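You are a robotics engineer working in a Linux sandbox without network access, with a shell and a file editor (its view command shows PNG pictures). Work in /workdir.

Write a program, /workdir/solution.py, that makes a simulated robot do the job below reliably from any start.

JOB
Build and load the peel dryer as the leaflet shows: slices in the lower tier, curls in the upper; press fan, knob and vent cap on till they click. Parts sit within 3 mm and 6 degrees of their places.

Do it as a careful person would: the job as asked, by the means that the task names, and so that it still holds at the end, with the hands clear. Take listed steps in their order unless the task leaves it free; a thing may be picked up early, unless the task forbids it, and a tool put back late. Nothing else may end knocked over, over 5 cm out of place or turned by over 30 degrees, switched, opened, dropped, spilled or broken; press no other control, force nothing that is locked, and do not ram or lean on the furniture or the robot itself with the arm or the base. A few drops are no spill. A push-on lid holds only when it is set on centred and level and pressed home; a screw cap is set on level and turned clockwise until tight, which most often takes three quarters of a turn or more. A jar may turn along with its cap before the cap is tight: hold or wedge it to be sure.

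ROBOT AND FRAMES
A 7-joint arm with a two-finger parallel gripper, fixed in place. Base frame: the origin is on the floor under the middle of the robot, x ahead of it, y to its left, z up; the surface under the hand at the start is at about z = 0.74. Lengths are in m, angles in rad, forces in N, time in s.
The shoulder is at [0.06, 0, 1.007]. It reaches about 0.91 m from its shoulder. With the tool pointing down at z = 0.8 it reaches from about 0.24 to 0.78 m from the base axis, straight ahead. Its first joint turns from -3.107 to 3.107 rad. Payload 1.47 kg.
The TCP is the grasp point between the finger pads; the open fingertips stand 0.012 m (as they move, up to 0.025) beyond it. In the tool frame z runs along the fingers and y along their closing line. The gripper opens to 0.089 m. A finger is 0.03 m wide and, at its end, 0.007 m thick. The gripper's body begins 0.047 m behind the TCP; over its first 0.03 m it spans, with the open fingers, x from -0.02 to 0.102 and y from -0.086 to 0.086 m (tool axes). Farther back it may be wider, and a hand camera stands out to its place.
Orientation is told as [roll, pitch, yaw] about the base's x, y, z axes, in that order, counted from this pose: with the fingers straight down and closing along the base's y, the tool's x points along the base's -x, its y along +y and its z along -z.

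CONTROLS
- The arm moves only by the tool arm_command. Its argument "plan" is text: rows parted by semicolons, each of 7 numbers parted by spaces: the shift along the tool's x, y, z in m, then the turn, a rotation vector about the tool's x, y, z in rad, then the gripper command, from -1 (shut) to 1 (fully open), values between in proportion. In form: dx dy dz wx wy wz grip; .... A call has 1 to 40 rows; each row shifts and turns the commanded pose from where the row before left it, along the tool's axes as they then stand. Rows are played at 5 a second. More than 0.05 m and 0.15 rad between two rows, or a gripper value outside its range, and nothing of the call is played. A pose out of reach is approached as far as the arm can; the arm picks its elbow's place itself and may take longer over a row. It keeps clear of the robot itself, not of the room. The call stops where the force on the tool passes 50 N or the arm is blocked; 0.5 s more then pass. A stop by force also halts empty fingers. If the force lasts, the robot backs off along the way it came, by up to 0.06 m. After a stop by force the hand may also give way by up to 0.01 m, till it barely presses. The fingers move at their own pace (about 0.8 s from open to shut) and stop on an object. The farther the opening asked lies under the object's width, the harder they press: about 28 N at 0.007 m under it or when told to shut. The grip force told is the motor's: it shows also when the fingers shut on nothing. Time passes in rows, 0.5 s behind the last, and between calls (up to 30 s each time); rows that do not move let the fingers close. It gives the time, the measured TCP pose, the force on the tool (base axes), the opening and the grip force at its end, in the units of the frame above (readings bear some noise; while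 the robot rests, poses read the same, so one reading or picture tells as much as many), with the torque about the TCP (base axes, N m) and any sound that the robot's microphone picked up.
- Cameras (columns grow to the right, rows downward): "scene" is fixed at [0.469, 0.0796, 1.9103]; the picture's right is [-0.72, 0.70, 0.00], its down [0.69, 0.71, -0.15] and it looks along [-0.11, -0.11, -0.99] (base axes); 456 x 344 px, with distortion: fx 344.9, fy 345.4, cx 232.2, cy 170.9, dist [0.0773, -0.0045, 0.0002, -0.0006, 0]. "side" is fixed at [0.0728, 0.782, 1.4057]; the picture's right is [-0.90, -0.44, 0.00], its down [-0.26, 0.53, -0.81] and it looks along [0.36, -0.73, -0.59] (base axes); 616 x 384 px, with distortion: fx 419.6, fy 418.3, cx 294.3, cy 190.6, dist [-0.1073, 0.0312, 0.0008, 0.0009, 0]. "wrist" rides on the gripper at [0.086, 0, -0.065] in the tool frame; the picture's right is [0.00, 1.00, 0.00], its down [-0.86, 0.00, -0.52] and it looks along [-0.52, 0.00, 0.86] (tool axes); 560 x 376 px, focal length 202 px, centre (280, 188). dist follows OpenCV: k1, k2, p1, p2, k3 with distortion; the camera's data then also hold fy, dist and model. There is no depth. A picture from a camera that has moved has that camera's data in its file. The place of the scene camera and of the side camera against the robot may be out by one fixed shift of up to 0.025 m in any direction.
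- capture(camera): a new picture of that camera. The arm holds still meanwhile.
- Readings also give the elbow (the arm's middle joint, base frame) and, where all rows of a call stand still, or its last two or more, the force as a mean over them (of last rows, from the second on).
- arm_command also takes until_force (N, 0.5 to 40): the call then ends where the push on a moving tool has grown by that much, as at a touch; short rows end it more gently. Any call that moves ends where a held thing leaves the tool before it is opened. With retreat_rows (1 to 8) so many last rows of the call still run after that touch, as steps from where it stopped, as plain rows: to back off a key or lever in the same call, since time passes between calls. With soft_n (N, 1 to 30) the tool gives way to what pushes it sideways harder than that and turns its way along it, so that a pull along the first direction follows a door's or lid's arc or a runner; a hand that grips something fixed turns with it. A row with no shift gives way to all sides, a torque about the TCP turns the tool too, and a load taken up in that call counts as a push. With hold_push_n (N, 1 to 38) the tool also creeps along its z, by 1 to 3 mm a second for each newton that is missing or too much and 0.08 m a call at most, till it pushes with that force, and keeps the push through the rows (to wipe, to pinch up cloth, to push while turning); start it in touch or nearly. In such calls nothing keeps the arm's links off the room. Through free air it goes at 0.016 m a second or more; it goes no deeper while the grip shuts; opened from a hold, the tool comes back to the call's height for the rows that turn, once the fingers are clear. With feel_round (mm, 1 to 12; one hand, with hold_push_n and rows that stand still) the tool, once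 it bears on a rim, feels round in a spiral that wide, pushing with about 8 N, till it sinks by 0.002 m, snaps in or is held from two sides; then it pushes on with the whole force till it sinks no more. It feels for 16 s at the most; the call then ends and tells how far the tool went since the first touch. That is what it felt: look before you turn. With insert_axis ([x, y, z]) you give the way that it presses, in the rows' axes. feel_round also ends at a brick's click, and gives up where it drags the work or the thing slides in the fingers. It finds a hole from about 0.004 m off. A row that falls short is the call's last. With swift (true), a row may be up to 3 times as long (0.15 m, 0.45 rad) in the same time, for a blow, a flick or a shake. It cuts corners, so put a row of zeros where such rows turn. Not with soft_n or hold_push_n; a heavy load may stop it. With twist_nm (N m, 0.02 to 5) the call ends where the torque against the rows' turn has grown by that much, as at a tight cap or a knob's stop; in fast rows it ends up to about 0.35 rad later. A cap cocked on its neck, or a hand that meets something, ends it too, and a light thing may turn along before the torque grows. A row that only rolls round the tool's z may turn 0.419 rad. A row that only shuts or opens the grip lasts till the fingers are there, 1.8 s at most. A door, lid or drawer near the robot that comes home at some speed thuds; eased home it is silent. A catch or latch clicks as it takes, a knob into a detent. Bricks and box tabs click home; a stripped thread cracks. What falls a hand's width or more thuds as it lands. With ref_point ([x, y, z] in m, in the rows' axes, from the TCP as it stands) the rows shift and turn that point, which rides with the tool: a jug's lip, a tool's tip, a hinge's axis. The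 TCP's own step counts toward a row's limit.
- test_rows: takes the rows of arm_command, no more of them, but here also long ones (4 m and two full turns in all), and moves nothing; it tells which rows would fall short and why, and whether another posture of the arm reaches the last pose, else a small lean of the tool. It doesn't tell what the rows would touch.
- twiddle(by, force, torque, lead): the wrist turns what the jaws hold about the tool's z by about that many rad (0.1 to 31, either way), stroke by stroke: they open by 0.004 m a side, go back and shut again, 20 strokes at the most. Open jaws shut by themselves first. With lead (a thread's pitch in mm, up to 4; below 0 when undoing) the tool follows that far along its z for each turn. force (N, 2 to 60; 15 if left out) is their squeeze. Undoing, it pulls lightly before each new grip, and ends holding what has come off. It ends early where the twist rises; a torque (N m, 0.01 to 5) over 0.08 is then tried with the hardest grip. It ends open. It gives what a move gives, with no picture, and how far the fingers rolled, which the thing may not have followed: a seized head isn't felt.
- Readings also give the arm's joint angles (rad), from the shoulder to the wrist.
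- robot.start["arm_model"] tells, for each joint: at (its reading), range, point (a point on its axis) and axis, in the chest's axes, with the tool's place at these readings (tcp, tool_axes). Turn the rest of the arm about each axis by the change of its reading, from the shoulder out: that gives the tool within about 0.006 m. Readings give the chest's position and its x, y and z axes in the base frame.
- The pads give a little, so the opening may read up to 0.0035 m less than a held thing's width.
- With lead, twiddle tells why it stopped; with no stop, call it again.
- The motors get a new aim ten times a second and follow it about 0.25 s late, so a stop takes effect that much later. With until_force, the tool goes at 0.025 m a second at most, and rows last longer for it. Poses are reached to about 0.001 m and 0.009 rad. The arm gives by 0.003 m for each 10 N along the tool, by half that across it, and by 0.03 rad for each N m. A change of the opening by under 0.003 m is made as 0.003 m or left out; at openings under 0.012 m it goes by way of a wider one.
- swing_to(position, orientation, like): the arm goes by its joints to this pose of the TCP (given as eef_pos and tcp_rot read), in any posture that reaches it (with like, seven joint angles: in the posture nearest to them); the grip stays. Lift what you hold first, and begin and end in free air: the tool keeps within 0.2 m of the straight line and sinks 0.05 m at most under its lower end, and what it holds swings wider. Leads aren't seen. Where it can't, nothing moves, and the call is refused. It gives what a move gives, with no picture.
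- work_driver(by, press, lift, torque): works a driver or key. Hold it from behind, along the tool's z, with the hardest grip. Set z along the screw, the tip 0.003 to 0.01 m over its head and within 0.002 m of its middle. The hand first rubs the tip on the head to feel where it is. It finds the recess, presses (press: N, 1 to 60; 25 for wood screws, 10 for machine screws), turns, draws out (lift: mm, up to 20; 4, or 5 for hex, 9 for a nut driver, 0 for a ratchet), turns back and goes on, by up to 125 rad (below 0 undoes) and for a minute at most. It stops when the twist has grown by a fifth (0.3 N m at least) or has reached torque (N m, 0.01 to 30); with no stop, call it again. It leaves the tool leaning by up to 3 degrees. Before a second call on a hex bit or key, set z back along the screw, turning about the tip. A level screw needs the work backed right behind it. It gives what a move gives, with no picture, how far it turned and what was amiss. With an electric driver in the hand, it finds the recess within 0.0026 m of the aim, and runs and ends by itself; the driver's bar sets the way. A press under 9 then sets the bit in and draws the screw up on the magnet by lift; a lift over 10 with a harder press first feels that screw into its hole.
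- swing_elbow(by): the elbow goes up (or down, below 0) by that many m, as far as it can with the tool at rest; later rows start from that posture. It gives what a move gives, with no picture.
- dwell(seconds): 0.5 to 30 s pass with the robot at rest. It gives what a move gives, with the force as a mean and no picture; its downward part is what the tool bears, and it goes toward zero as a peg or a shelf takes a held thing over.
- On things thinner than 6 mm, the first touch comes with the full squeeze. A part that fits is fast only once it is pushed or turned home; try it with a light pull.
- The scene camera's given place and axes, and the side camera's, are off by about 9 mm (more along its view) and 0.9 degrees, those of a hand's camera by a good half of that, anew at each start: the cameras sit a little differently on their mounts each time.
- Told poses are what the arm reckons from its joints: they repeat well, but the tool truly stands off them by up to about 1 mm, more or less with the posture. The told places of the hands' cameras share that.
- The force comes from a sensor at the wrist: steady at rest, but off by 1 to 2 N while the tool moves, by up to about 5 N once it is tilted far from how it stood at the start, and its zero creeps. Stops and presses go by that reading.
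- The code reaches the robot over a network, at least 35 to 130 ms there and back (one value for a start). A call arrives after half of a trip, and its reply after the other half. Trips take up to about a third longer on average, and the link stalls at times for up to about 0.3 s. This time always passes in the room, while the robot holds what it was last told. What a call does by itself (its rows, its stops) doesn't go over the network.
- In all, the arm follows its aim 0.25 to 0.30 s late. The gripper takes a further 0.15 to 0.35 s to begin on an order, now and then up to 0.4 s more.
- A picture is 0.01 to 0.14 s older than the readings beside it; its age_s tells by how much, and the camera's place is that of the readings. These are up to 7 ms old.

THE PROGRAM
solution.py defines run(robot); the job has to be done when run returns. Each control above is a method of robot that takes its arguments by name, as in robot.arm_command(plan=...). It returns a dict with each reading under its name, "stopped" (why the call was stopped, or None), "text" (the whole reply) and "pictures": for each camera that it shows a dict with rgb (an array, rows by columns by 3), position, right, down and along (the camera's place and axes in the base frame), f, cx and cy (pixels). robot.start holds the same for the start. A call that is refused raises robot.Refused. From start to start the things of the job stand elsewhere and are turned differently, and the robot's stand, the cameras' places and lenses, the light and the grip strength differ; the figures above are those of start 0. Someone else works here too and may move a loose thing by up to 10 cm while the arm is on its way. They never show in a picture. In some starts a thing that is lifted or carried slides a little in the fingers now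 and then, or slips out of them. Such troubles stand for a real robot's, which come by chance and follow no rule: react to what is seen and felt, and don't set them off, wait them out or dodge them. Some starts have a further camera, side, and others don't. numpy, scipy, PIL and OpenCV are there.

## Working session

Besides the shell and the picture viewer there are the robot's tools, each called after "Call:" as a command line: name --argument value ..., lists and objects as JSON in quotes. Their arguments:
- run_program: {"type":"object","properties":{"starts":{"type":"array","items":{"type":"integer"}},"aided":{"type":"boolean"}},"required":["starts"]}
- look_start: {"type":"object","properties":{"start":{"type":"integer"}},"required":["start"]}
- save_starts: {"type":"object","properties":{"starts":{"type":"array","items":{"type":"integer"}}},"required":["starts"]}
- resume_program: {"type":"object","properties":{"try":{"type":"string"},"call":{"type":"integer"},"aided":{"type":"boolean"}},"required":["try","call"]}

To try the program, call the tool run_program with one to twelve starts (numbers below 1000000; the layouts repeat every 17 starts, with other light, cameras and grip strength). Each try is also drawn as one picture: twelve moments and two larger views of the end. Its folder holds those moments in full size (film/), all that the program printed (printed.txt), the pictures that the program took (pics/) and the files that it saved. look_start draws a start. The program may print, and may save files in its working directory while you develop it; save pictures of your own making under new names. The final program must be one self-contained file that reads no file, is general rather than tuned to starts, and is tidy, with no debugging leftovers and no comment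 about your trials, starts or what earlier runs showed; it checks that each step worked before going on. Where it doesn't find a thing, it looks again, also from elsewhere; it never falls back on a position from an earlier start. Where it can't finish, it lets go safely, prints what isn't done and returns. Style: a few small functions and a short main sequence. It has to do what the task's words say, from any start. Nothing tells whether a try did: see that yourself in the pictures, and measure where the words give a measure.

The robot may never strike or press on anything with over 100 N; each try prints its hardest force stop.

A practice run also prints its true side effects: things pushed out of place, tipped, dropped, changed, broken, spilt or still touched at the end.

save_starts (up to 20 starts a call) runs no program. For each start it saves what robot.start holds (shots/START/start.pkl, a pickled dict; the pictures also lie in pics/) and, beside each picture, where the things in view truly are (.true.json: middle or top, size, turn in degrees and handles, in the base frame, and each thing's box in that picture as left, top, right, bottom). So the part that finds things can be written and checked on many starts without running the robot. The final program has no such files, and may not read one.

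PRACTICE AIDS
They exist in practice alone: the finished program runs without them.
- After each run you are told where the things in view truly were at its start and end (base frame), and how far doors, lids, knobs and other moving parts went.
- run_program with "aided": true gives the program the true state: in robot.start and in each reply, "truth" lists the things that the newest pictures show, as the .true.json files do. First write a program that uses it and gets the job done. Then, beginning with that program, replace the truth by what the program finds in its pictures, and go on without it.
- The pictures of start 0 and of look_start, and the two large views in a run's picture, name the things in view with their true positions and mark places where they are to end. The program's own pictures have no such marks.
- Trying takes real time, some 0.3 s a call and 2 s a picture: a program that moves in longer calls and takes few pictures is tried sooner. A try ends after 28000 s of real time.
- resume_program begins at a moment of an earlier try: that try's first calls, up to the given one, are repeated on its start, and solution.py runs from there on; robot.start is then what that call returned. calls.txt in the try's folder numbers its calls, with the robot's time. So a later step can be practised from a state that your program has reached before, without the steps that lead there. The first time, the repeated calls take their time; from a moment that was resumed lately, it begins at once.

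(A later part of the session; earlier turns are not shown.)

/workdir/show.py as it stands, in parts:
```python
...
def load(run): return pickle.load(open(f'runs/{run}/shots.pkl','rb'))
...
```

Call:
run_program --starts '[171,172,173,174,175,176,177,178,179,180,181,182]'

```text
start 171: the program ran to its end; ended at 1149 s after 623 calls; force stops 0; side effects: none; picture: runs/046_start171/film.png
truly, at the start (base frame, m): peel dryer base middle [0.403, 0.353, 0.776], turned -45.0 degrees; air filter middle [0.742, 0.132, 0.775], turned -45.0 degrees; fan guard middle [0.171, 0.371, 0.756], turned 144.0 degrees; drying tier middle [0.036, 0.51, 0.768], turned 49.0 degrees; mandarin slice middle [0.424, 0.161, 0.759], turned -45.0 degrees; mandarin slice middle [0.48, 0.104, 0.759], turned -45.0 degrees; mandarin slice middle [0.537, 0.047, 0.759], turned -45.0 degrees; mandarin slice middle [0.593, -0.009, 0.759], turned -45.0 degrees; drying tier middle [0.309, 0.523, 0.768], turned -45.0 degrees; peel curl middle [0.398, 0.069, 0.756], turned -35.0 degrees; peel curl middle [0.571, -0.082, 0.756], turned 37.0 degrees; peel curl middle [0.498, 0.189, 0.759], turned 94.0 degrees; peel curl middle [0.548, 0.15, 0.759], turned -36.0 degrees; dryer lid middle [0.159, 0.675, 0.759], turned -51.0 degrees; fan middle [0.568, 0.332, 0.758], turned -56.0 degrees; vent cap middle [0.706, 0.18, 0.758], turned -103.0 degrees
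truly, at the end (base frame, m): peel dryer base middle [0.403, 0.351, 0.776], turned -45.0 degrees; air filter middle [0.469, 0.319, 0.773], turned -45.0 degrees; fan guard middle [0.413, 0.373, 0.796], turned 135.0 degrees; drying tier middle [0.414, 0.374, 0.86], turned 45.0 degrees; mandarin slice middle [0.415, 0.419, 0.816], turned 16.0 degrees; mandarin slice middle [0.459, 0.374, 0.816], turned -59.0 degrees; mandarin slice middle [0.415, 0.33, 0.816], turned 59.0 degrees; mandarin slice middle [0.371, 0.375, 0.816], turned -45.0 degrees; drying tier middle [0.415, 0.374, 0.826], turned -45.0 degrees; peel curl middle [0.37, 0.375, 0.857], turned 122.0 degrees; peel curl middle [0.413, 0.332, 0.857], turned 136.0 degrees; peel curl middle [0.415, 0.418, 0.857], turned -174.0 degrees; peel curl middle [0.458, 0.375, 0.857], turned -49.0 degrees; dryer lid middle [0.413, 0.374, 0.885], turned -45.0 degrees; fan middle [0.414, 0.374, 0.775], turned 19.0 degrees; vent cap middle [0.413, 0.374, 0.897], turned -43.0 degrees
The dryer is built and loaded.

start 172: the program ran to its end; ended at 1012 s after 601 calls; force stops 0; side effects: none; picture: runs/046_start172/film.png
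truly, at the start (base frame, m): peel dryer base middle [0.53, 0.006, 0.776], turned -92.0 degrees; air filter middle [0.618, -0.381, 0.775], turned -90.0 degrees; fan guard middle [0.372, 0.197, 0.756], turned -10.0 degrees; drying tier middle [0.394, 0.438, 0.768], turned 25.0 degrees; mandarin slice middle [0.413, -0.136, 0.759], turned -90.0 degrees; mandarin slice middle [0.413, -0.216, 0.759], turned -90.0 degrees; mandarin slice middle [0.413, -0.296, 0.759], turned -90.0 degrees; mandarin slice middle [0.413, -0.376, 0.759], turned -90.0 degrees; drying tier middle [0.589, 0.209, 0.768], turned -90.0 degrees; peel curl middle [0.549, -0.211, 0.759], turned -79.0 degrees; peel curl middle [0.351, -0.329, 0.759], turned -85.0 degrees; peel curl middle [0.49, -0.277, 0.759], turned 70.0 degrees; peel curl middle [0.491, -0.363, 0.759], turned -163.0 degrees; dryer lid middle [0.635, 0.394, 0.759], turned 77.0 degrees; fan middle [0.562, -0.14, 0.758], turned 7.0 degrees; vent cap middle [0.782, -0.281, 0.75], turned 97.0 degrees
truly, at the end (base frame, m): peel dryer base middle [0.53, 0.006, 0.776], turned -93.0 degrees; air filter middle [0.551, -0.065, 0.773], turned -93.0 degrees; fan guard middle [0.554, 0.013, 0.796], turned -3.0 degrees; drying tier middle [0.554, 0.013, 0.86], turned -3.0 degrees; mandarin slice middle [0.587, 0.043, 0.816], turned -33.0 degrees; mandarin slice middle [0.585, -0.02, 0.816], turned -104.0 degrees; mandarin slice middle [0.522, -0.017, 0.816], turned -48.0 degrees; mandarin slice middle [0.525, 0.046, 0.816], turned -107.0 degrees; drying tier middle [0.555, 0.013, 0.826], turned -93.0 degrees; peel curl middle [0.586, 0.043, 0.857], turned -7.0 degrees; peel curl middle [0.525, 0.045, 0.857], turned -87.0 degrees;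 peel curl middle [0.522, -0.016, 0.857], turned 143.0 degrees; peel curl middle [0.583, -0.019, 0.857], turned -167.0 degrees; dryer lid middle [0.555, 0.013, 0.885], turned -3.0 degrees; fan middle [0.554, 0.013, 0.775], turned 95.0 degrees; vent cap middle [0.555, 0.013, 0.897], turned -101.0 degrees
The dryer is built and loaded.

start 173: the program ran to its end; ended at 1744 s after 974 calls; force stops 0; side effects: none; picture: runs/046_start173/film.png
truly, at the start (base frame, m): peel dryer base middle [0.422, 0.018, 0.776], turned -89.0 degrees; air filter middle [0.568, -0.381, 0.775], turned -90.0 degrees; fan guard middle [0.367, 0.196, 0.756], turned -91.0 degrees; drying tier middle [0.325, 0.395, 0.768], turned -91.0 degrees; mandarin slice middle [0.363, -0.136, 0.759], turned -90.0 degrees; mandarin slice middle [0.363, -0.216, 0.759], turned -90.0 degrees; mandarin slice middle [0.363, -0.296, 0.759], turned -90.0 degrees; mandarin slice middle [0.363, -0.376, 0.759], turned -90.0 degrees; drying tier middle [0.537, 0.193, 0.768], turned -91.0 degrees; peel curl middle [0.296, -0.249, 0.759], turned -32.0 degrees; peel curl middle [0.469, -0.216, 0.759], turned -20.0 degrees; peel curl middle [0.481, -0.281, 0.759], turned -97.0 degrees; peel curl middle [0.482, -0.39, 0.759], turned 74.0 degrees; dryer lid middle [0.612, 0.373, 0.759], turned 84.0 degrees; fan middle [0.704, -0.287, 0.75], turned -149.0 degrees; vent cap middle [0.548, -0.27, 0.758], turned -170.0 degrees
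truly, at the end (base frame, m): peel dryer base middle [0.397, -0.022, 0.776], turned -118.0 degrees; air filter middle [0.385, -0.095, 0.773], turned -118.0 degrees; fan guard middle [0.423, -0.026, 0.796], turned -118.0 degrees; drying tier middle [0.422, -0.026, 0.86], turned 152.0 degrees; mandarin slice middle [0.379, -0.04, 0.816], turned 3.0 degrees; mandarin slice middle [0.463, -0.014, 0.816], turned -27.0 degrees; mandarin slice middle [0.433, -0.068, 0.816], turned -117.0 degrees; mandarin slice middle [0.409, 0.014, 0.816], turned 172.0 degrees; drying tier middle [0.421, -0.026, 0.826], turned -118.0 degrees; peel curl middle [0.379, -0.039, 0.857], turned 31.0 degrees; peel curl middle [0.464, -0.013, 0.857], turned -54.0 degrees; peel curl middle [0.434, -0.069, 0.857], turned -138.0 degrees; peel curl middle [0.409, 0.016, 0.857], turned 48.0 degrees; dryer lid middle [0.422, -0.026, 0.885], turned -28.0 degrees; fan middle [0.422, -0.026, 0.775], turned -102.0 degrees; vent cap middle [0.422, -0.026, 0.897], turned -118.0 degrees
Trying again: the dryer is not clearly seen.
Trying again: the dryer is not clearly seen.
Trying again: the fingers missed the slice.
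Trying again: the fingers missed the slice.
Trying again: the slice is no longer in the fingers.
Trying again: the fingers missed the slice.
Trying again: the fingers missed the slice.
The dryer is built and loaded.

start 174: the program ran to its end; ended at 1053 s after 610 calls; force stops 0; side effects: none; picture: runs/046_start174/film.png
truly, at the start (base frame, m): peel dryer base middle [0.391, 0.279, 0.776], turned 128.0 degrees; air filter middle [0.774, 0.094, 0.775], turned -45.0 degrees; fan guard middle [0.224, 0.367, 0.756], turned -45.0 degrees; drying tier middle [0.057, 0.544, 0.768], turned -139.0 degrees; mandarin slice middle [0.456, 0.124, 0.759], turned -45.0 degrees; mandarin slice middle [0.512, 0.067, 0.759], turned -45.0 degrees; mandarin slice middle [0.568, 0.01, 0.759], turned -45.0 degrees; mandarin slice middle [0.624, -0.047, 0.759], turned -45.0 degrees; drying tier middle [0.344, 0.487, 0.768], turned -45.0 degrees; peel curl middle [0.556, 0.11, 0.759], turned 61.0 degrees; peel curl middle [0.62, 0.155, 0.759], turned 57.0 degrees; peel curl middle [0.499, -0.013, 0.759], turned -115.0 degrees; peel curl middle [0.701, -0.017, 0.759], turned 29.0 degrees; dryer lid middle [0.242, 0.612, 0.759], turned -128.0 degrees; fan middle [0.633, 0.264, 0.758], turned 70.0 degrees; vent cap middle [0.691, 0.215, 0.758], turned 61.0 degrees
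truly, at the end (base frame, m): peel dryer base middle [0.391, 0.278, 0.776], turned 129.0 degrees; air filter middle [0.329, 0.318, 0.773], turned -52.0 degrees; fan guard middle [0.377, 0.256, 0.796], turned -51.0 degrees; drying tier middle [0.378, 0.257, 0.86], turned 129.0 degrees; mandarin slice middle [0.372, 0.212, 0.816], turned 52.0 degrees; mandarin slice middle [0.383, 0.3, 0.816], turned 24.0 degrees; mandarin slice middle [0.421, 0.251, 0.816], turned -52.0 degrees; mandarin slice middle [0.334, 0.26, 0.816], turned -52.0 degrees; drying tier middle [0.378, 0.256, 0.826], turned -51.0 degrees; peel curl middle [0.383, 0.3, 0.857], turned 129.0 degrees; peel curl middle [0.422, 0.251, 0.857], turned 35.0 degrees; peel curl middle [0.373, 0.213, 0.857], turned -31.0 degrees; peel curl middle [0.334, 0.261, 0.857], turned 22.0 degrees; dryer lid middle [0.378, 0.258, 0.885], turned -141.0 degrees; fan middle [0.378, 0.257, 0.775], turned 109.0 degrees; vent cap middle [0.378, 0.258, 0.897], turned 142.0 degrees
The dryer is built and loaded.

start 175: the program ran to its end; ended at 1326 s after 722 calls; force stops 0; side effects: none; picture: runs/046_start175/film.png
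truly, at the start (base frame, m): peel dryer base middle [0.372, 0.326, 0.776], turned -44.0 degrees; air filter middle [0.742, 0.132, 0.775], turned -45.0 degrees; fan guard middle [0.175, 0.373, 0.756], turned -148.0 degrees; drying tier middle [0.066, 0.514, 0.768], turned -44.0 degrees; mandarin slice middle [0.424, 0.161, 0.759], turned -45.0 degrees; mandarin slice middle [0.48, 0.104, 0.759], turned -45.0 degrees; mandarin slice middle [0.537, 0.047, 0.759], turned -45.0 degrees; mandarin slice middle [0.593, -0.009, 0.759], turned -45.0 degrees; drying tier middle [0.307, 0.516, 0.768], turned -44.0 degrees; peel curl middle [0.394, 0.07, 0.755], turned 24.0 degrees; peel curl middle [0.532, 0.166, 0.759], turned 82.0 degrees; peel curl middle [0.601, 0.094, 0.759], turned 128.0 degrees; peel curl middle [0.694, 0.083, 0.759], turned -168.0 degrees; dryer lid middle [0.234, 0.688, 0.759], turned 155.0 degrees; fan middle [0.818, 0.288, 0.75], turned -123.0 degrees; vent cap middle [0.716, 0.282, 0.75], turned -117.0 degrees
truly, at the end (base frame, m): peel dryer base middle [0.372, 0.325, 0.776], turned -44.0 degrees; air filter middle [0.439, 0.294, 0.773], turned -44.0 degrees; fan guard middle [0.382, 0.348, 0.796], turned -134.0 degrees; drying tier middle [0.384, 0.348, 0.86], turned -43.0 degrees; mandarin slice middle [0.382, 0.392, 0.816], turned 58.0 degrees; mandarin slice middle [0.427, 0.351, 0.816], turned -58.0 degrees; mandarin slice middle [0.385, 0.304, 0.816], turned 1.0 degrees; mandarin slice middle [0.339, 0.348, 0.816], turned -44.0 degrees; drying tier middle [0.384, 0.348, 0.826], turned -44.0 degrees; peel curl middle [0.338, 0.345, 0.857], turned -168.0 degrees; peel curl middle [0.382, 0.393, 0.857], turned 158.0 degrees; peel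 curl middle [0.429, 0.349, 0.857], turned 115.0 degrees; peel curl middle [0.385, 0.303, 0.857], turned -122.0 degrees; dryer lid middle [0.383, 0.349, 0.885], turned 137.0 degrees; fan middle [0.383, 0.348, 0.775], turned 19.0 degrees; vent cap middle [0.383, 0.349, 0.897], turned -39.0 degrees
Trying again: the part slipped out of the fingers.
Trying again: no clear way.
The dryer is built and loaded.

start 176: the program ran to its end; ended at 1124 s after 643 calls; force stops 0; side effects: none; picture: runs/046_start176/film.png
truly, at the start (base frame, m): peel dryer base middle [0.485, -0.035, 0.776], turned -90.0 degrees; air filter middle [0.555, -0.427, 0.775], turned -89.0 degrees; fan guard middle [0.367, 0.151, 0.756], turned 80.0 degrees; drying tier middle [0.346, 0.331, 0.768], turned -87.0 degrees; mandarin slice middle [0.348, -0.185, 0.759], turned -89.0 degrees; mandarin slice middle [0.348, -0.265, 0.759], turned -89.0 degrees; mandarin slice middle [0.349, -0.345, 0.759], turned -89.0 degrees; mandarin slice middle [0.35, -0.425, 0.759], turned -89.0 degrees; drying tier middle [0.526, 0.171, 0.768], turned -87.0 degrees; peel curl middle [0.418, -0.175, 0.759], turned -58.0 degrees; peel curl middle [0.468, -0.281, 0.759], turned 159.0 degrees; peel curl middle [0.474, -0.35, 0.759], turned -104.0 degrees; peel curl middle [0.47, -0.455, 0.759], turned 115.0 degrees; dryer lid middle [0.511, 0.369, 0.759], turned 173.0 degrees; fan middle [0.665, -0.347, 0.75], turned -110.0 degrees; vent cap middle [0.546, -0.184, 0.758], turned 21.0 degrees
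truly, at the end (base frame, m): peel dryer base middle [0.485, -0.035, 0.776], turned -90.0 degrees; air filter middle [0.509, -0.105, 0.773], turned -90.0 degrees; fan guard middle [0.509, -0.027, 0.796], turned 90.0 degrees; drying tier middle [0.51, -0.027, 0.86], turned -180.0 degrees; mandarin slice middle [0.54, -0.059, 0.816], turned -120.0 degrees; mandarin slice middle [0.478, 0.003, 0.816], turned -76.0 degrees; mandarin slice middle [0.54, 0.003, 0.816], turned 1.0 degrees; mandarin slice middle [0.479, -0.059, 0.816], turned 14.0 degrees; drying tier middle [0.51, -0.028, 0.826], turned -90.0 degrees; peel curl middle [0.479, 0.002, 0.857], turned -43.0 degrees; peel curl middle [0.54, -0.058, 0.857], turned 145.0 degrees; peel curl middle [0.541, 0.004, 0.857], turned -13.0 degrees; peel curl middle [0.477, -0.059, 0.857], turned -141.0 degrees; dryer lid middle [0.509, -0.027, 0.885], turned 90.0 degrees; fan middle [0.509, -0.027, 0.775], turned -125.0 degrees; vent cap middle [0.509, -0.027, 0.897], turned 95.0 degrees
Trying again: the tier is not where it seemed.
The dryer is built and loaded.

start 177: the program ran to its end; ended at 1290 s after 753 calls; force stops 0; side effects: none; picture: runs/046_start177/film.png
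truly, at the start (base frame, m): peel dryer base middle [0.428, 0.373, 0.776], turned -40.0 degrees; air filter middle [0.749, 0.122, 0.775], turned -42.0 degrees; fan guard middle [0.172, 0.368, 0.756], turned 130.0 degrees; drying tier middle [0.075, 0.567, 0.768], turned 159.0 degrees; mandarin slice middle [0.429, 0.136, 0.759], turned -42.0 degrees; mandarin slice middle [0.489, 0.082, 0.759], turned -42.0 degrees; mandarin slice middle [0.548, 0.028, 0.759], turned -42.0 degrees; mandarin slice middle [0.607, -0.026, 0.759], turned -42.0 degrees; drying tier middle [0.304, 0.517, 0.768], turned -46.0 degrees; peel curl middle [0.515, 0.24, 0.759], turned -77.0 degrees; peel curl middle [0.588, 0.095, 0.759], turned 7.0 degrees; peel curl middle [0.556, -0.076, 0.759], turned 66.0 degrees; peel curl middle [0.38, 0.098, 0.759], turned -54.0 degrees; dryer lid middle [0.217, 0.735, 0.757], turned 108.0 degrees; fan middle [0.571, 0.288, 0.758], turned -42.0 degrees; vent cap middle [0.709, 0.288, 0.75], turned 103.0 degrees
truly, at the end (base frame, m): peel dryer base middle [0.428, 0.373, 0.776], turned -40.0 degrees; air filter middle [0.497, 0.346, 0.773], turned -40.0 degrees; fan guard middle [0.436, 0.396, 0.796], turned 140.0 degrees; drying tier middle [0.438, 0.396, 0.86], turned 140.0 degrees; mandarin slice middle [0.393, 0.391, 0.816], turned -23.0 degrees; mandarin slice middle [0.48, 0.4, 0.816], turned -23.0 degrees; mandarin slice middle [0.434, 0.44, 0.816], turned 53.0 degrees; mandarin slice middle [0.442, 0.352, 0.816], turned -37.0 degrees; drying tier middle [0.437, 0.396, 0.826], turned -40.0 degrees; peel curl middle [0.394, 0.393, 0.857], turned -87.0 degrees; peel curl middle [0.434, 0.441, 0.857], turned 87.0 degrees; peel curl middle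 [0.442, 0.353, 0.857], turned 86.0 degrees; peel curl middle [0.482, 0.399, 0.857], turned -64.0 degrees; dryer lid middle [0.437, 0.397, 0.885], turned 50.0 degrees; fan middle [0.437, 0.396, 0.775], turned -67.0 degrees; vent cap middle [0.437, 0.397, 0.897], turned -152.0 degrees
Trying again: the fingers missed the slice.
Trying again: the fingers missed the slice.
Trying again: the slice did not lift.
Trying again: the fingers missed the curl.
Trying again: the part slipped out of the fingers.
The dryer is built and loaded.

start 178: the program ran to its end; ended at 1096 s after 639 calls; force stops 0; side effects: none; picture: runs/046_start178/film.png
truly, at the start (base frame, m): peel dryer base middle [0.531, 0.344, 0.776], turned -36.0 degrees; air filter middle [0.883, 0.132, 0.775], turned -45.0 degrees; fan guard middle [0.278, 0.452, 0.756], turned -35.0 degrees; drying tier middle [0.168, 0.581, 0.768], turned -44.0 degrees; mandarin slice middle [0.565, 0.161, 0.759], turned -45.0 degrees; mandarin slice middle [0.622, 0.104, 0.759], turned -45.0 degrees; mandarin slice middle [0.678, 0.047, 0.759], turned -45.0 degrees; mandarin slice middle [0.735, -0.009, 0.759], turned -45.0 degrees; drying tier middle [0.45, 0.523, 0.768], turned -45.0 degrees; peel curl middle [0.64, 0.235, 0.759], turned -45.0 degrees; peel curl middle [0.672, 0.157, 0.759], turned -54.0 degrees; peel curl middle [0.642, -0.014, 0.759], turned 37.0 degrees; peel curl middle [0.733, 0.188, 0.759], turned -81.0 degrees; dryer lid middle [0.312, 0.668, 0.759], turned 127.0 degrees; fan middle [0.703, 0.288, 0.758], turned 168.0 degrees; vent cap middle [0.796, 0.25, 0.758], turned -4.0 degrees
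truly, at the end (base frame, m): peel dryer base middle [0.531, 0.344, 0.776], turned -36.0 degrees; air filter middle [0.602, 0.322, 0.773], turned -36.0 degrees; fan guard middle [0.538, 0.368, 0.796], turned -36.0 degrees; drying tier middle [0.538, 0.369, 0.86], turned -36.0 degrees; mandarin slice middle [0.582, 0.374, 0.816], turned -51.0 degrees; mandarin slice middle [0.495, 0.361, 0.816], turned -81.0 degrees; mandarin slice middle [0.534, 0.411, 0.816], turned 23.0 degrees; mandarin slice middle [0.545, 0.324, 0.816], turned 53.0 degrees; drying tier middle [0.539, 0.368, 0.826], turned -37.0 degrees; peel curl middle [0.496, 0.362, 0.857], turned -51.0 degrees; peel curl middle [0.582, 0.375, 0.857], turned -61.0 degrees; peel curl middle [0.544, 0.326, 0.857], turned 137.0 degrees; peel curl middle [0.532, 0.412, 0.857], turned 7.0 degrees; dryer lid middle [0.538, 0.369, 0.885], turned 144.0 degrees; fan middle [0.538, 0.368, 0.775], turned 148.0 degrees; vent cap middle [0.538, 0.369, 0.897], turned 34.0 degrees
The dryer is built and loaded.

start 179: the program ran to its end; ended at 1148 s after 668 calls; force stops 0; side effects: none; picture: runs/046_start179/film.png
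truly, at the start (base frame, m): peel dryer base middle [0.525, 0.06, 0.776], turned -90.0 degrees; air filter middle [0.57, -0.325, 0.775], turned -89.0 degrees; fan guard middle [0.374, 0.257, 0.756], turned -90.0 degrees; drying tier middle [0.349, 0.478, 0.768], turned -45.0 degrees; mandarin slice middle [0.362, -0.082, 0.759], turned -89.0 degrees; mandarin slice middle [0.363, -0.162, 0.759], turned -89.0 degrees; mandarin slice middle [0.364, -0.242, 0.759], turned -89.0 degrees; mandarin slice middle [0.365, -0.322, 0.759], turned -89.0 degrees; drying tier middle [0.522, 0.248, 0.768], turned -90.0 degrees; peel curl middle [0.286, -0.083, 0.757], turned -97.0 degrees; peel curl middle [0.467, -0.121, 0.759], turned 3.0 degrees; peel curl middle [0.475, -0.182, 0.759], turned -144.0 degrees; peel curl middle [0.297, -0.183, 0.759], turned -5.0 degrees; dryer lid middle [0.576, 0.453, 0.759], turned 136.0 degrees; fan middle [0.596, -0.103, 0.758], turned 2.0 degrees; vent cap middle [0.59, -0.172, 0.758], turned 4.0 degrees
truly, at the end (base frame, m): peel dryer base middle [0.525, 0.06, 0.776], turned -90.0 degrees; air filter middle [0.549, -0.01, 0.773], turned -90.0 degrees; fan guard middle [0.549, 0.068, 0.796], turned -90.0 degrees; drying tier middle [0.549, 0.068, 0.86], turned -90.0 degrees; mandarin slice middle [0.518, 0.036, 0.816], turned 31.0 degrees; mandarin slice middle [0.58, 0.099, 0.816], turned -39.0 degrees; mandarin slice middle [0.579, 0.036, 0.816], turned -88.0 degrees; mandarin slice middle [0.518, 0.099, 0.816], turned -89.0 degrees; drying tier middle [0.549, 0.067, 0.826], turned -90.0 degrees; peel curl middle [0.517, 0.099, 0.857], turned 34.0 degrees; peel curl middle [0.581, 0.098, 0.857], turned 79.0 degrees; peel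 curl middle [0.518, 0.038, 0.857], turned -70.0 degrees; peel curl middle [0.58, 0.038, 0.857], turned 72.0 degrees; dryer lid middle [0.549, 0.067, 0.885], turned 90.0 degrees; fan middle [0.549, 0.068, 0.775], turned 47.0 degrees; vent cap middle [0.549, 0.067, 0.897], turned 17.0 degrees
Trying again: the part slipped out of the fingers.
Trying again: the fingers missed the curl.
Trying again: the fingers missed the curl.
The dryer is built and loaded.

start 180: the program ran to its end; ended at 1059 s after 605 calls; force stops 0; side effects: none; picture: runs/046_start180/film.png
truly, at the start (base frame, m): peel dryer base middle [0.487, -0.045, 0.776], turned -89.0 degrees; air filter middle [0.568, -0.431, 0.775], turned -90.0 degrees; fan guard middle [0.33, 0.136, 0.756], turned 85.0 degrees; drying tier middle [0.367, 0.357, 0.768], turned 107.0 degrees; mandarin slice middle [0.363, -0.186, 0.759], turned -90.0 degrees; mandarin slice middle [0.363, -0.266, 0.759], turned -90.0 degrees; mandarin slice middle [0.363, -0.346, 0.759], turned -90.0 degrees; mandarin slice middle [0.363, -0.426, 0.759], turned -90.0 degrees; drying tier middle [0.538, 0.151, 0.768], turned -90.0 degrees; peel curl middle [0.438, -0.424, 0.759], turned 9.0 degrees; peel curl middle [0.487, -0.24, 0.759], turned 33.0 degrees; peel curl middle [0.468, -0.345, 0.759], turned 50.0 degrees; peel curl middle [0.283, -0.252, 0.756], turned -51.0 degrees; dryer lid middle [0.549, 0.328, 0.759], turned 5.0 degrees; fan middle [0.731, -0.344, 0.75], turned 178.0 degrees; vent cap middle [0.587, -0.247, 0.758], turned -93.0 degrees
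truly, at the end (base frame, m): peel dryer base middle [0.487, -0.046, 0.776], turned -89.0 degrees; air filter middle [0.512, -0.116, 0.773], turned -89.0 degrees; fan guard middle [0.51, -0.037, 0.796], turned -179.0 degrees; drying tier middle [0.512, -0.038, 0.86], turned 91.0 degrees; mandarin slice middle [0.544, -0.068, 0.816], turned -103.0 degrees; mandarin slice middle [0.481, -0.008, 0.816], turned -75.0 degrees; mandarin slice middle [0.543, -0.006, 0.816], turned 1.0 degrees; mandarin slice middle [0.481, -0.068, 0.816], turned -13.0 degrees; drying tier middle [0.512, -0.038, 0.826], turned -89.0 degrees; peel curl middle [0.542, -0.006, 0.857], turned 98.0 degrees; peel curl middle [0.543, -0.068, 0.857], turned 18.0 degrees; peel curl middle [0.48, -0.006, 0.857], turned 52.0 degrees; peel curl middle [0.482, -0.068, 0.857], turned 25.0 degrees; dryer lid middle [0.511, -0.037, 0.885], turned 1.0 degrees; fan middle [0.511, -0.037, 0.775], turned -14.0 degrees; vent cap middle [0.511, -0.037, 0.897], turned -64.0 degrees
The dryer is built and loaded.

start 181: the program ran to its end; ended at 1153 s after 666 calls; force stops 0; side effects: none; picture: runs/046_start181/film.png
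truly, at the start (base frame, m): peel dryer base middle [0.428, -0.028, 0.776], turned -88.0 degrees; air filter middle [0.518, -0.431, 0.775], turned -90.0 degrees; fan guard middle [0.32, 0.172, 0.756], turned -88.0 degrees; drying tier middle [0.315, 0.342, 0.768], turned -88.0 degrees; mandarin slice middle [0.313, -0.186, 0.759], turned -90.0 degrees; mandarin slice middle [0.313, -0.266, 0.759], turned -90.0 degrees; mandarin slice middle [0.313, -0.346, 0.759], turned -90.0 degrees; mandarin slice middle [0.313, -0.426, 0.759], turned -90.0 degrees; drying tier middle [0.49, 0.177, 0.768], turned -88.0 degrees; peel curl middle [0.423, -0.154, 0.759], turned -139.0 degrees; peel curl middle [0.234, -0.246, 0.757], turned 21.0 degrees; peel curl middle [0.418, -0.345, 0.759], turned 50.0 degrees; peel curl middle [0.443, -0.423, 0.759], turned -158.0 degrees; dryer lid middle [0.517, 0.373, 0.759], turned 150.0 degrees; fan middle [0.533, -0.197, 0.758], turned -9.0 degrees; vent cap middle [0.682, -0.294, 0.75], turned 178.0 degrees
truly, at the end (base frame, m): peel dryer base middle [0.428, -0.028, 0.776], turned -88.0 degrees; air filter middle [0.455, -0.097, 0.773], turned -88.0 degrees; fan guard middle [0.451, -0.019, 0.796], turned -88.0 degrees; drying tier middle [0.451, -0.02, 0.86], turned -177.0 degrees; mandarin slice middle [0.483, -0.049, 0.816], turned -43.0 degrees; mandarin slice middle [0.418, 0.01, 0.816], turned -74.0 degrees; mandarin slice middle [0.481, 0.012, 0.816], turned 17.0 degrees; mandarin slice middle [0.421, -0.053, 0.816], turned 16.0 degrees; drying tier middle [0.451, -0.02, 0.826], turned -88.0 degrees; peel curl middle [0.422, -0.053, 0.857], turned -1.0 degrees; peel curl middle [0.419, 0.009, 0.857], turned 153.0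 degrees; peel curl middle [0.48, 0.012, 0.857], turned 142.0 degrees; peel curl middle [0.484, -0.049, 0.857], turned -156.0 degrees; dryer lid middle [0.452, -0.019, 0.885], turned 93.0 degrees; fan middle [0.451, -0.019, 0.775], turned -22.0 degrees; vent cap middle [0.452, -0.019, 0.897], turned -149.0 degrees
Trying again: the fingers met something on the way to the guard.
The dryer is built and loaded.

start 182: the program ran to its end; ended at 1068 s after 639 calls; force stops 0; side effects: none; picture: runs/046_start182/film.png
truly, at the start (base frame, m): peel dryer base middle [0.466, -0.092, 0.776], turned -89.0 degrees; air filter middle [0.568, -0.481, 0.775], turned -90.0 degrees; fan guard middle [0.364, 0.085, 0.756], turned -87.0 degrees; drying tier middle [0.341, 0.259, 0.768], turned 27.0 degrees; mandarin slice middle [0.363, -0.236, 0.759], turned -90.0 degrees; mandarin slice middle [0.363, -0.316, 0.759], turned -90.0 degrees; mandarin slice middle [0.363, -0.396, 0.759], turned -90.0 degrees; mandarin slice middle [0.363, -0.476, 0.759], turned -90.0 degrees; drying tier middle [0.533, 0.094, 0.768], turned -87.0 degrees; peel curl middle [0.284, -0.475, 0.757], turned 14.0 degrees; peel curl middle [0.293, -0.346, 0.759], turned 39.0 degrees; peel curl middle [0.468, -0.395, 0.759], turned 50.0 degrees; peel curl middle [0.455, -0.472, 0.759], turned -3.0 degrees; dryer lid middle [0.537, 0.285, 0.759], turned 171.0 degrees; fan middle [0.542, -0.239, 0.758], turned -107.0 degrees; vent cap middle [0.694, -0.358, 0.75], turned 172.0 degrees
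truly, at the end (base frame, m): peel dryer base middle [0.466, -0.092, 0.776], turned -89.0 degrees; air filter middle [0.49, -0.161, 0.773], turned -89.0 degrees; fan guard middle [0.49, -0.083, 0.796], turned -179.0 degrees; drying tier middle [0.49, -0.084, 0.86], turned 1.0 degrees; mandarin slice middle [0.521, -0.114, 0.816], turned -89.0 degrees; mandarin slice middle [0.459, -0.053, 0.816], turned -75.0 degrees; mandarin slice middle [0.521, -0.052, 0.816], turned 15.0 degrees; mandarin slice middle [0.46, -0.115, 0.816], turned 15.0 degrees; drying tier middle [0.49, -0.083, 0.826], turned -89.0 degrees; peel curl middle [0.461, -0.115, 0.857], turned 106.0 degrees; peel curl middle [0.458, -0.053, 0.857], turned 55.0 degrees; peel curl middle [0.521, -0.113, 0.857], turned 51.0 degrees; peel curl middle [0.521, -0.052, 0.857], turned 88.0 degrees; dryer lid middle [0.49, -0.084, 0.885], turned -179.0 degrees; fan middle [0.489, -0.083, 0.775], turned -124.0 degrees; vent cap middle [0.49, -0.084, 0.897], turned -154.0 degrees
Trying again: the fan is not where it seemed.
The dryer is built and loaded.
```

```bash
cd /workdir; cat > meas.py <<'E'
import numpy as np,sys
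# start: base x y yaw; filter; guard; tier up; 4 slices; tier low; 4 curls; lid; fan; cap  (mm)
for line in open(sys.argv[1]):
    n,*v=line.split(); v=np.array(v,float); a=np.radians(v[2]); R=np.array([[np.cos(a),-np.sin(a)],[np.sin(a),np.cos(a)]])
    P=(v[3:].reshape(-1,2)-v[:2])@R-[-8,24]
    q=lambda p:np.hypot(*(np.abs(p)-31).T)
    print(n,'filter %.1f guard %.1f tiers %.1f %.1f lid %.1f fan %.1f cap %.1f'%(np.hypot(*(P[0]-[78.7,0])),*np.hypot(*P[[1,7,2,12,13,14]].T)),
      'slices %.1f (in tier %.1f) curls %.1f (in tier %.1f)'%(q(P[3:7]).max(),q(P[3:7]-P[7]).max(),q(P[8:12]).max(),q(P[8:12]-P[2]).max()),
      len({tuple(s) for s in np.sign(P[3:7])})==len({tuple(s) for s in np.sign(P[8:12])})==4)
E
cat > m046.txt <<'E'
171 403 351 -45 469 319 413 373 414 374 415 419 459 374 415 330 371 375 415 374 370 375 413 332 415 418 458 375 413 374 414 374 413 374
172 530 6 -93 551 -65 554 13 554 13 587 43 585 -20 522 -17 525 46 555 13 586 43 525 45 522 -16 583 -19 555 13 554 13 555 13
173 397 -22 -118 385 -95 423 -26 422 -26 379 -40 463 -14 433 -68 409 14 421 -26 379 -39 464 -13 434 -69 409 16 422 -26 422 -26 422 -26
174 391 278 129 329 318 377 256 378 257 372 212 383 300 421 251 334 260 378 256 383 300 422 251 373 213 334 261 378 258 378 257 378 258
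175 372 325 -44 439 294 382 348 384 348 382 392 427 351 385 304 339 348 384 348 338 345 382 393 429 349 385 303 383 349 383 348 383 349
176 485 -35 -90 509 -105 509 -27 510 -27 540 -59 478 3 540 3 479 -59 510 -28 479 2 540 -58 541 4 477 -59 509 -27 509 -27 509 -27
177 428 373 -40 497 346 436 396 438 396 393 391 480 400 434 440 442 352 437 396 394 393 434 441 442 353 482 399 437 397 437 396 437 397
178 531 344 -36 602 322 538 368 538 369 582 374 495 361 534 411 545 324 539 368 496 362 582 375 544 326 532 412 538 369 538 368 538 369
179 525 60 -90 549 -10 549 68 549 68 518 36 580 99 579 36 518 99 549 67 517 99 581 98 518 38 580 38 549 67 549 68 549 67
180 487 -46 -89 512 -116 510 -37 512 -38 544 -68 481 -8 543 -6 481 -68 512 -38 542 -6 543 -68 480 -6 482 -68 511 -37 511 -37 511 -37
181 428 -28 -88 455 -97 451 -19 451 -20 483 -49 418 10 481 12 421 -53 451 -20 422 -53 419 9 480 12 484 -49 452 -19 451 -19 452 -19
182 466 -92 -89 490 -161 490 -83 490 -84 521 -114 459 -53 521 -52 460 -115 490 -83 461 -115 458 -53 521 -113 521 -52 490 -84 489 -83 490 -84
E
python meas.py m046.txt; ls runs/046_start173/pics | head -5; ls runs/046_start173/pics | wc -l; head -c 600 runs/046_start173/calls.txt; cat runs/046_start173/pics/$(ls runs/046_start173/pics | grep json | head -1)
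```

```text
171 filter 1.4 guard 1.5 tiers 0.8 0.5 lid 1.4 fan 0.5 cap 1.4 slices 1.7 (in tier 1.2) curls 2.6 (in tier 2.1) True
172 filter 1.1 guard 0.5 tiers 0.7 0.5 lid 0.7 fan 0.5 cap 0.7 slices 1.3 (in tier 0.9) curls 1.3 (in tier 0.9) True
173 filter 0.7 guard 1.1 tiers 1.0 0.2 lid 0.2 fan 0.2 cap 0.2 slices 1.8 (in tier 2.1) curls 1.2 (in tier 1.4) True
174 filter 1.2 guard 0.8 tiers 0.9 0.7 lid 1.5 fan 0.7 cap 1.5 slices 1.3 (in tier 1.5) curls 1.5 (in tier 1.5) True
175 filter 1.0 guard 0.9 tiers 1.1 1.1 lid 1.2 fan 0.2 cap 1.2 slices 2.4 (in tier 2.4) curls 2.3 (in tier 3.1) True
176 filter 0.7 guard 0.0 tiers 1.4 1.0 lid 0.0 fan 0.0 cap 0.0 slices 1.4 (in tier 1.0) curls 2.2 (in tier 2.2) True
177 filter 0.6 guard 1.4 tiers 0.6 0.9 lid 0.6 fan 0.6 cap 0.6 slices 1.8 (in tier 1.2) curls 1.7 (in tier 1.3) True
178 filter 0.3 guard 0.6 tiers 0.4 1.1 lid 1.1 fan 0.6 cap 1.1 slices 2.3 (in tier 1.9) curls 1.9 (in tier 1.3) True
179 filter 0.7 guard 0.0 tiers 1.0 0.0 lid 1.0 fan 0.0 cap 1.0 slices 1.4 (in tier 1.0) curls 1.4 (in tier 1.4) True
180 filter 0.4 guard 1.0 tiers 1.2 1.2 lid 0.6 fan 0.6 cap 0.6 slices 1.9 (in tier 1.6) curls 2.0 (in tier 1.6) True
181 filter 1.0 guard 0.7 tiers 1.1 1.1 lid 0.3 fan 0.7 cap 0.3 slices 1.9 (in tier 0.9) curls 1.8 (in tier 1.3) True
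182 filter 1.8 guard 0.6 tiers 0.6 0.4 lid 0.4 fan 1.0 cap 0.4 slices 0.7 (in tier 0.8) curls 1.6 (in tier 1.5) True
000_scene.json
000_scene.png
000_side.json
000_side.png
000_wrist.json
392
1 3.7 s swing_to
2 4.8 s dwell
3 4.9 s capture
4 8.0 s swing_to
5 9.1 s dwell
6 9.2 s capture
7 11.1 s swing_to
8 12.1 s dwell
9 12.2 s capture
10 14.5 s swing_to
11 15.6 s dwell
12 15.7 s capture
13 17.1 s swing_to
14 18.2 s dwell
15 18.3 s capture
16 20.1 s swing_to
17 21.2 s dwell
18 21.3 s capture
19 29.9 s swing_to
20 31.0 s dwell
21 31.1 s capture
22 33.7 s swing_to
23 34.8 s dwell
24 34.9 s capture
25 37.6 s swing_to
26 38.7 s dwell
27 38.8 s capture
28 41.5 s swing_to
29 42.6 s dwell
30 42.7 s capture
31 75.4 s swing_to
32 76.5 s dwell
33 76.6 s capture
34 80.6 s arm_command
35 81.7 s {"position": [0.4393, 0.177, 1.8549], "right": [-0.8055, 0.5926, 0.0], "down": [0.584, 0.7938, -0.1696], "along": [-0.1005, -0.1366, -0.9855], "f": 304.0, "cx": 232.2, "cy": 170.9, "fy": 304.5, "dist": [0.0773, -0.0045, 0.0002, -0.0006, 0], "model": "radial", "age_s": 0.031}
```

View /workdir/runs/046_start173/film.png

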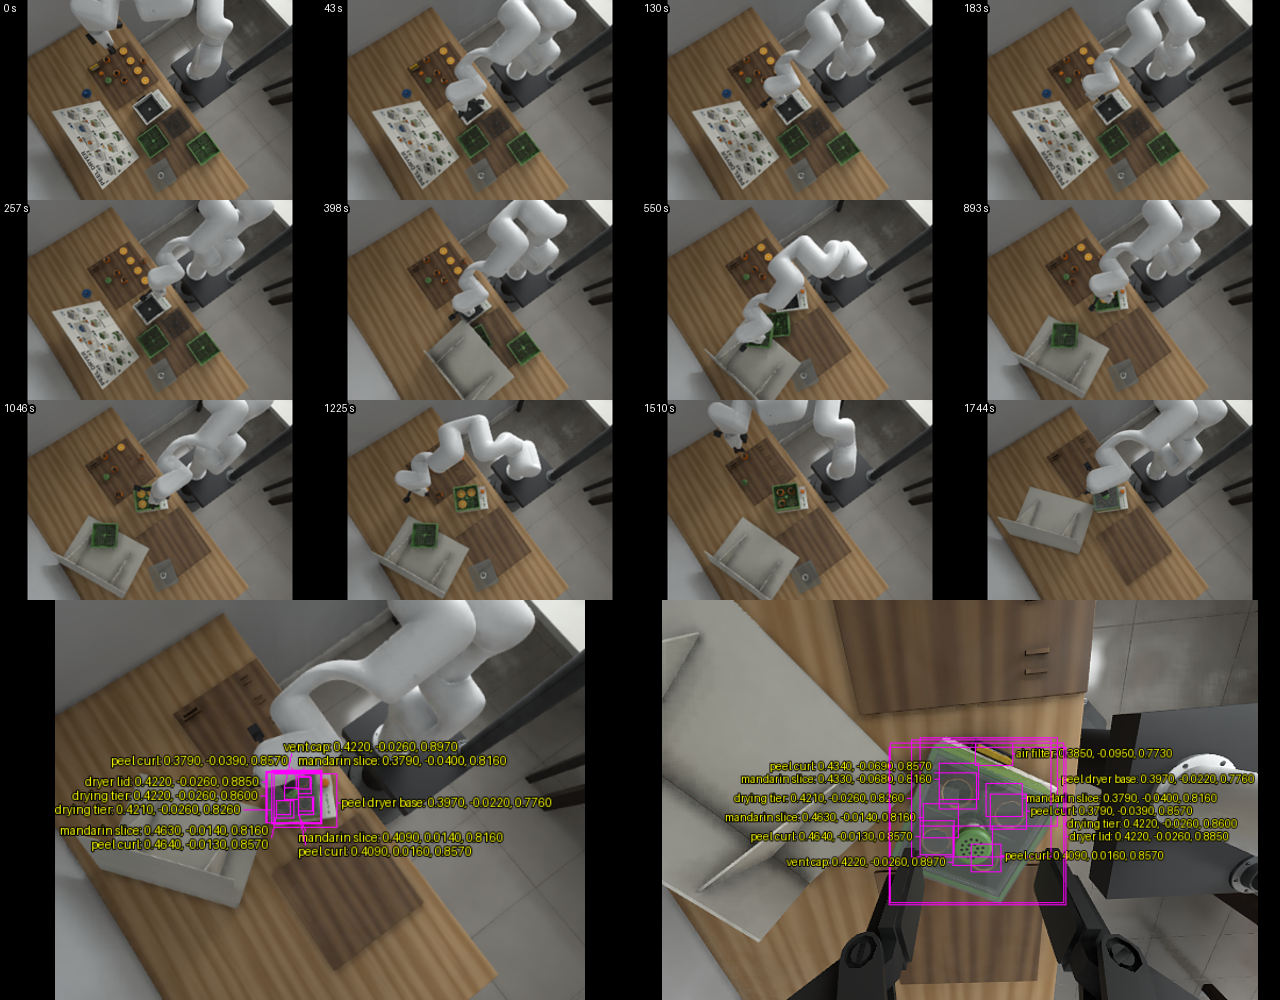

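```bash
cd /workdir && awk '$2>255 && $2<405' runs/046_start173/calls.txt | awk '{printf "%s:%s:%s ",$1,$2,substr($4,1,2)}'; echo; python - <<'E'
import glob,cv2,numpy as np,json,re
d='runs/046_start173'
caps=[l.split() for l in open(d+'/calls.txt') if 'capture' in l]
fs=sorted(glob.glob(d+'/pics/*_wrist.png'))[1:]
print(len(caps),len(fs),fs[:3])
ims=[]
for c,f in zip(caps,fs):
    if 225<float(c[1])<420:
        im=cv2.resize(cv2.imread(f),None,fx=.62,fy=.62,interpolation=cv2.INTER_AREA); cv2.putText(im,f'{c[0]} {c[1]}',(5,20),0,.6,(0,255,255),2); ims.append(im)
        print(c[0],c[1],np.round(json.load(open(f[:-3]+'json'))['position'],3))
while len(ims)%4: ims.append(ims[0]*0)
cv2.imwrite('o.png',np.vstack([np.hstack(ims[i:i+4]) for i in range(0,len(ims),4)]))
ims=[]
for d in sorted(glob.glob('runs/046_*')):
    f=sorted(glob.glob(d+'/film/*.png'))
    a,b=(cv2.resize(cv2.imread(x),(228,172),interpolation=cv2.INTER_AREA) for x in (f[0],f[-1])); cv2.putText(a,d[-3:],(5,20),0,.6,(0,255,255),2); ims.append(np.hstack([a,b]))
cv2.imwrite('o2.png',np.vstack([np.hstack(ims[i:i+3]) for i in range(0,12,3)]))
E
```

```text
138:257.3:ar 139:259.4:ar 140:262.1:sw 141:263.2:dw 142:263.3:ca 143:266.2:ar 144:267.5:sw 145:268.6:dw 146:268.7:ca 147:269.8:sw 148:273.5:ar 149:275.9:ar 150:277.1:ar 151:286.0:ar 152:287.1:sw 153:288.2:dw 154:288.3:ca 155:291.0:ar 156:292.1:dw 157:292.2:ca 158:294.1:ar 159:299.1:ar 160:301.1:ar 161:301.9:ar 162:303.6:ar 163:305.2:ar 164:306.7:ar 165:308.5:ar 166:310.3:sw 167:313.3:ar 168:317.3:ar 169:318.3:ar 170:319.6:ar 171:320.6:ar 172:321.7:ar 173:322.7:ar 174:323.7:ar 175:325.0:ar 176:327.0:ar 177:330.1:ar 178:332.1:ar 179:333.7:sw 180:334.8:dw 181:334.9:ca 182:337.4:ar 183:339.0:sw 184:340.1:dw 185:340.1:ca 186:341.2:sw 187:344.6:ar 188:346.5:ar 189:347.8:ar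 190:353.1:ar 191:354.3:sw 192:355.4:dw 193:355.5:ca 194:358.4:ar 195:359.5:dw 196:359.6:ca 197:362.7:ar 198:365.2:ar 199:367.2:ar 200:370.0:ar 201:371.3:ar 202:372.4:dw 203:372.5:ca 204:374.0:ar 205:376.6:ar 206:377.5:sw 207:378.6:dw 208:378.6:ca 209:381.7:ar 210:382.8:dw 211:382.9:ca 212:385.8:ar 213:388.0:ar 214:390.1:ar 215:392.9:ar 216:394.2:ar 217:395.3:dw 218:395.3:ca 219:398.0:ar 220:400.7:ar 221:401.6:sw 222:402.6:dw 223:402.7:ca 
193 193 ['runs/046_start173/pics/003_wrist.png', 'runs/046_start173/pics/007_wrist.png', 'runs/046_start173/pics/010_wrist.png']
142 263.3 [ 0.569 -0.368  0.992]
146 268.7 [ 0.585 -0.415  0.887]
154 288.3 [ 0.404 -0.012  0.922]
157 292.2 [ 0.434 -0.012  0.886]
181 334.9 [ 0.734 -0.305  0.991]
185 340.1 [ 0.778 -0.329  0.886]
193 355.5 [0.484 0.068 0.926]
196 359.6 [0.504 0.09  0.889]
203 372.5 [0.403 0.196 1.042]
208 378.6 [0.451 0.196 0.888]
211 382.9 [0.502 0.028 0.963]
218 395.3 [0.531 0.03  0.921]
223 402.7 [0.534 0.028 0.912]
226 406.8 [0.505 0.028 0.96 ]
232 419.1 [0.536 0.029 0.918]
```

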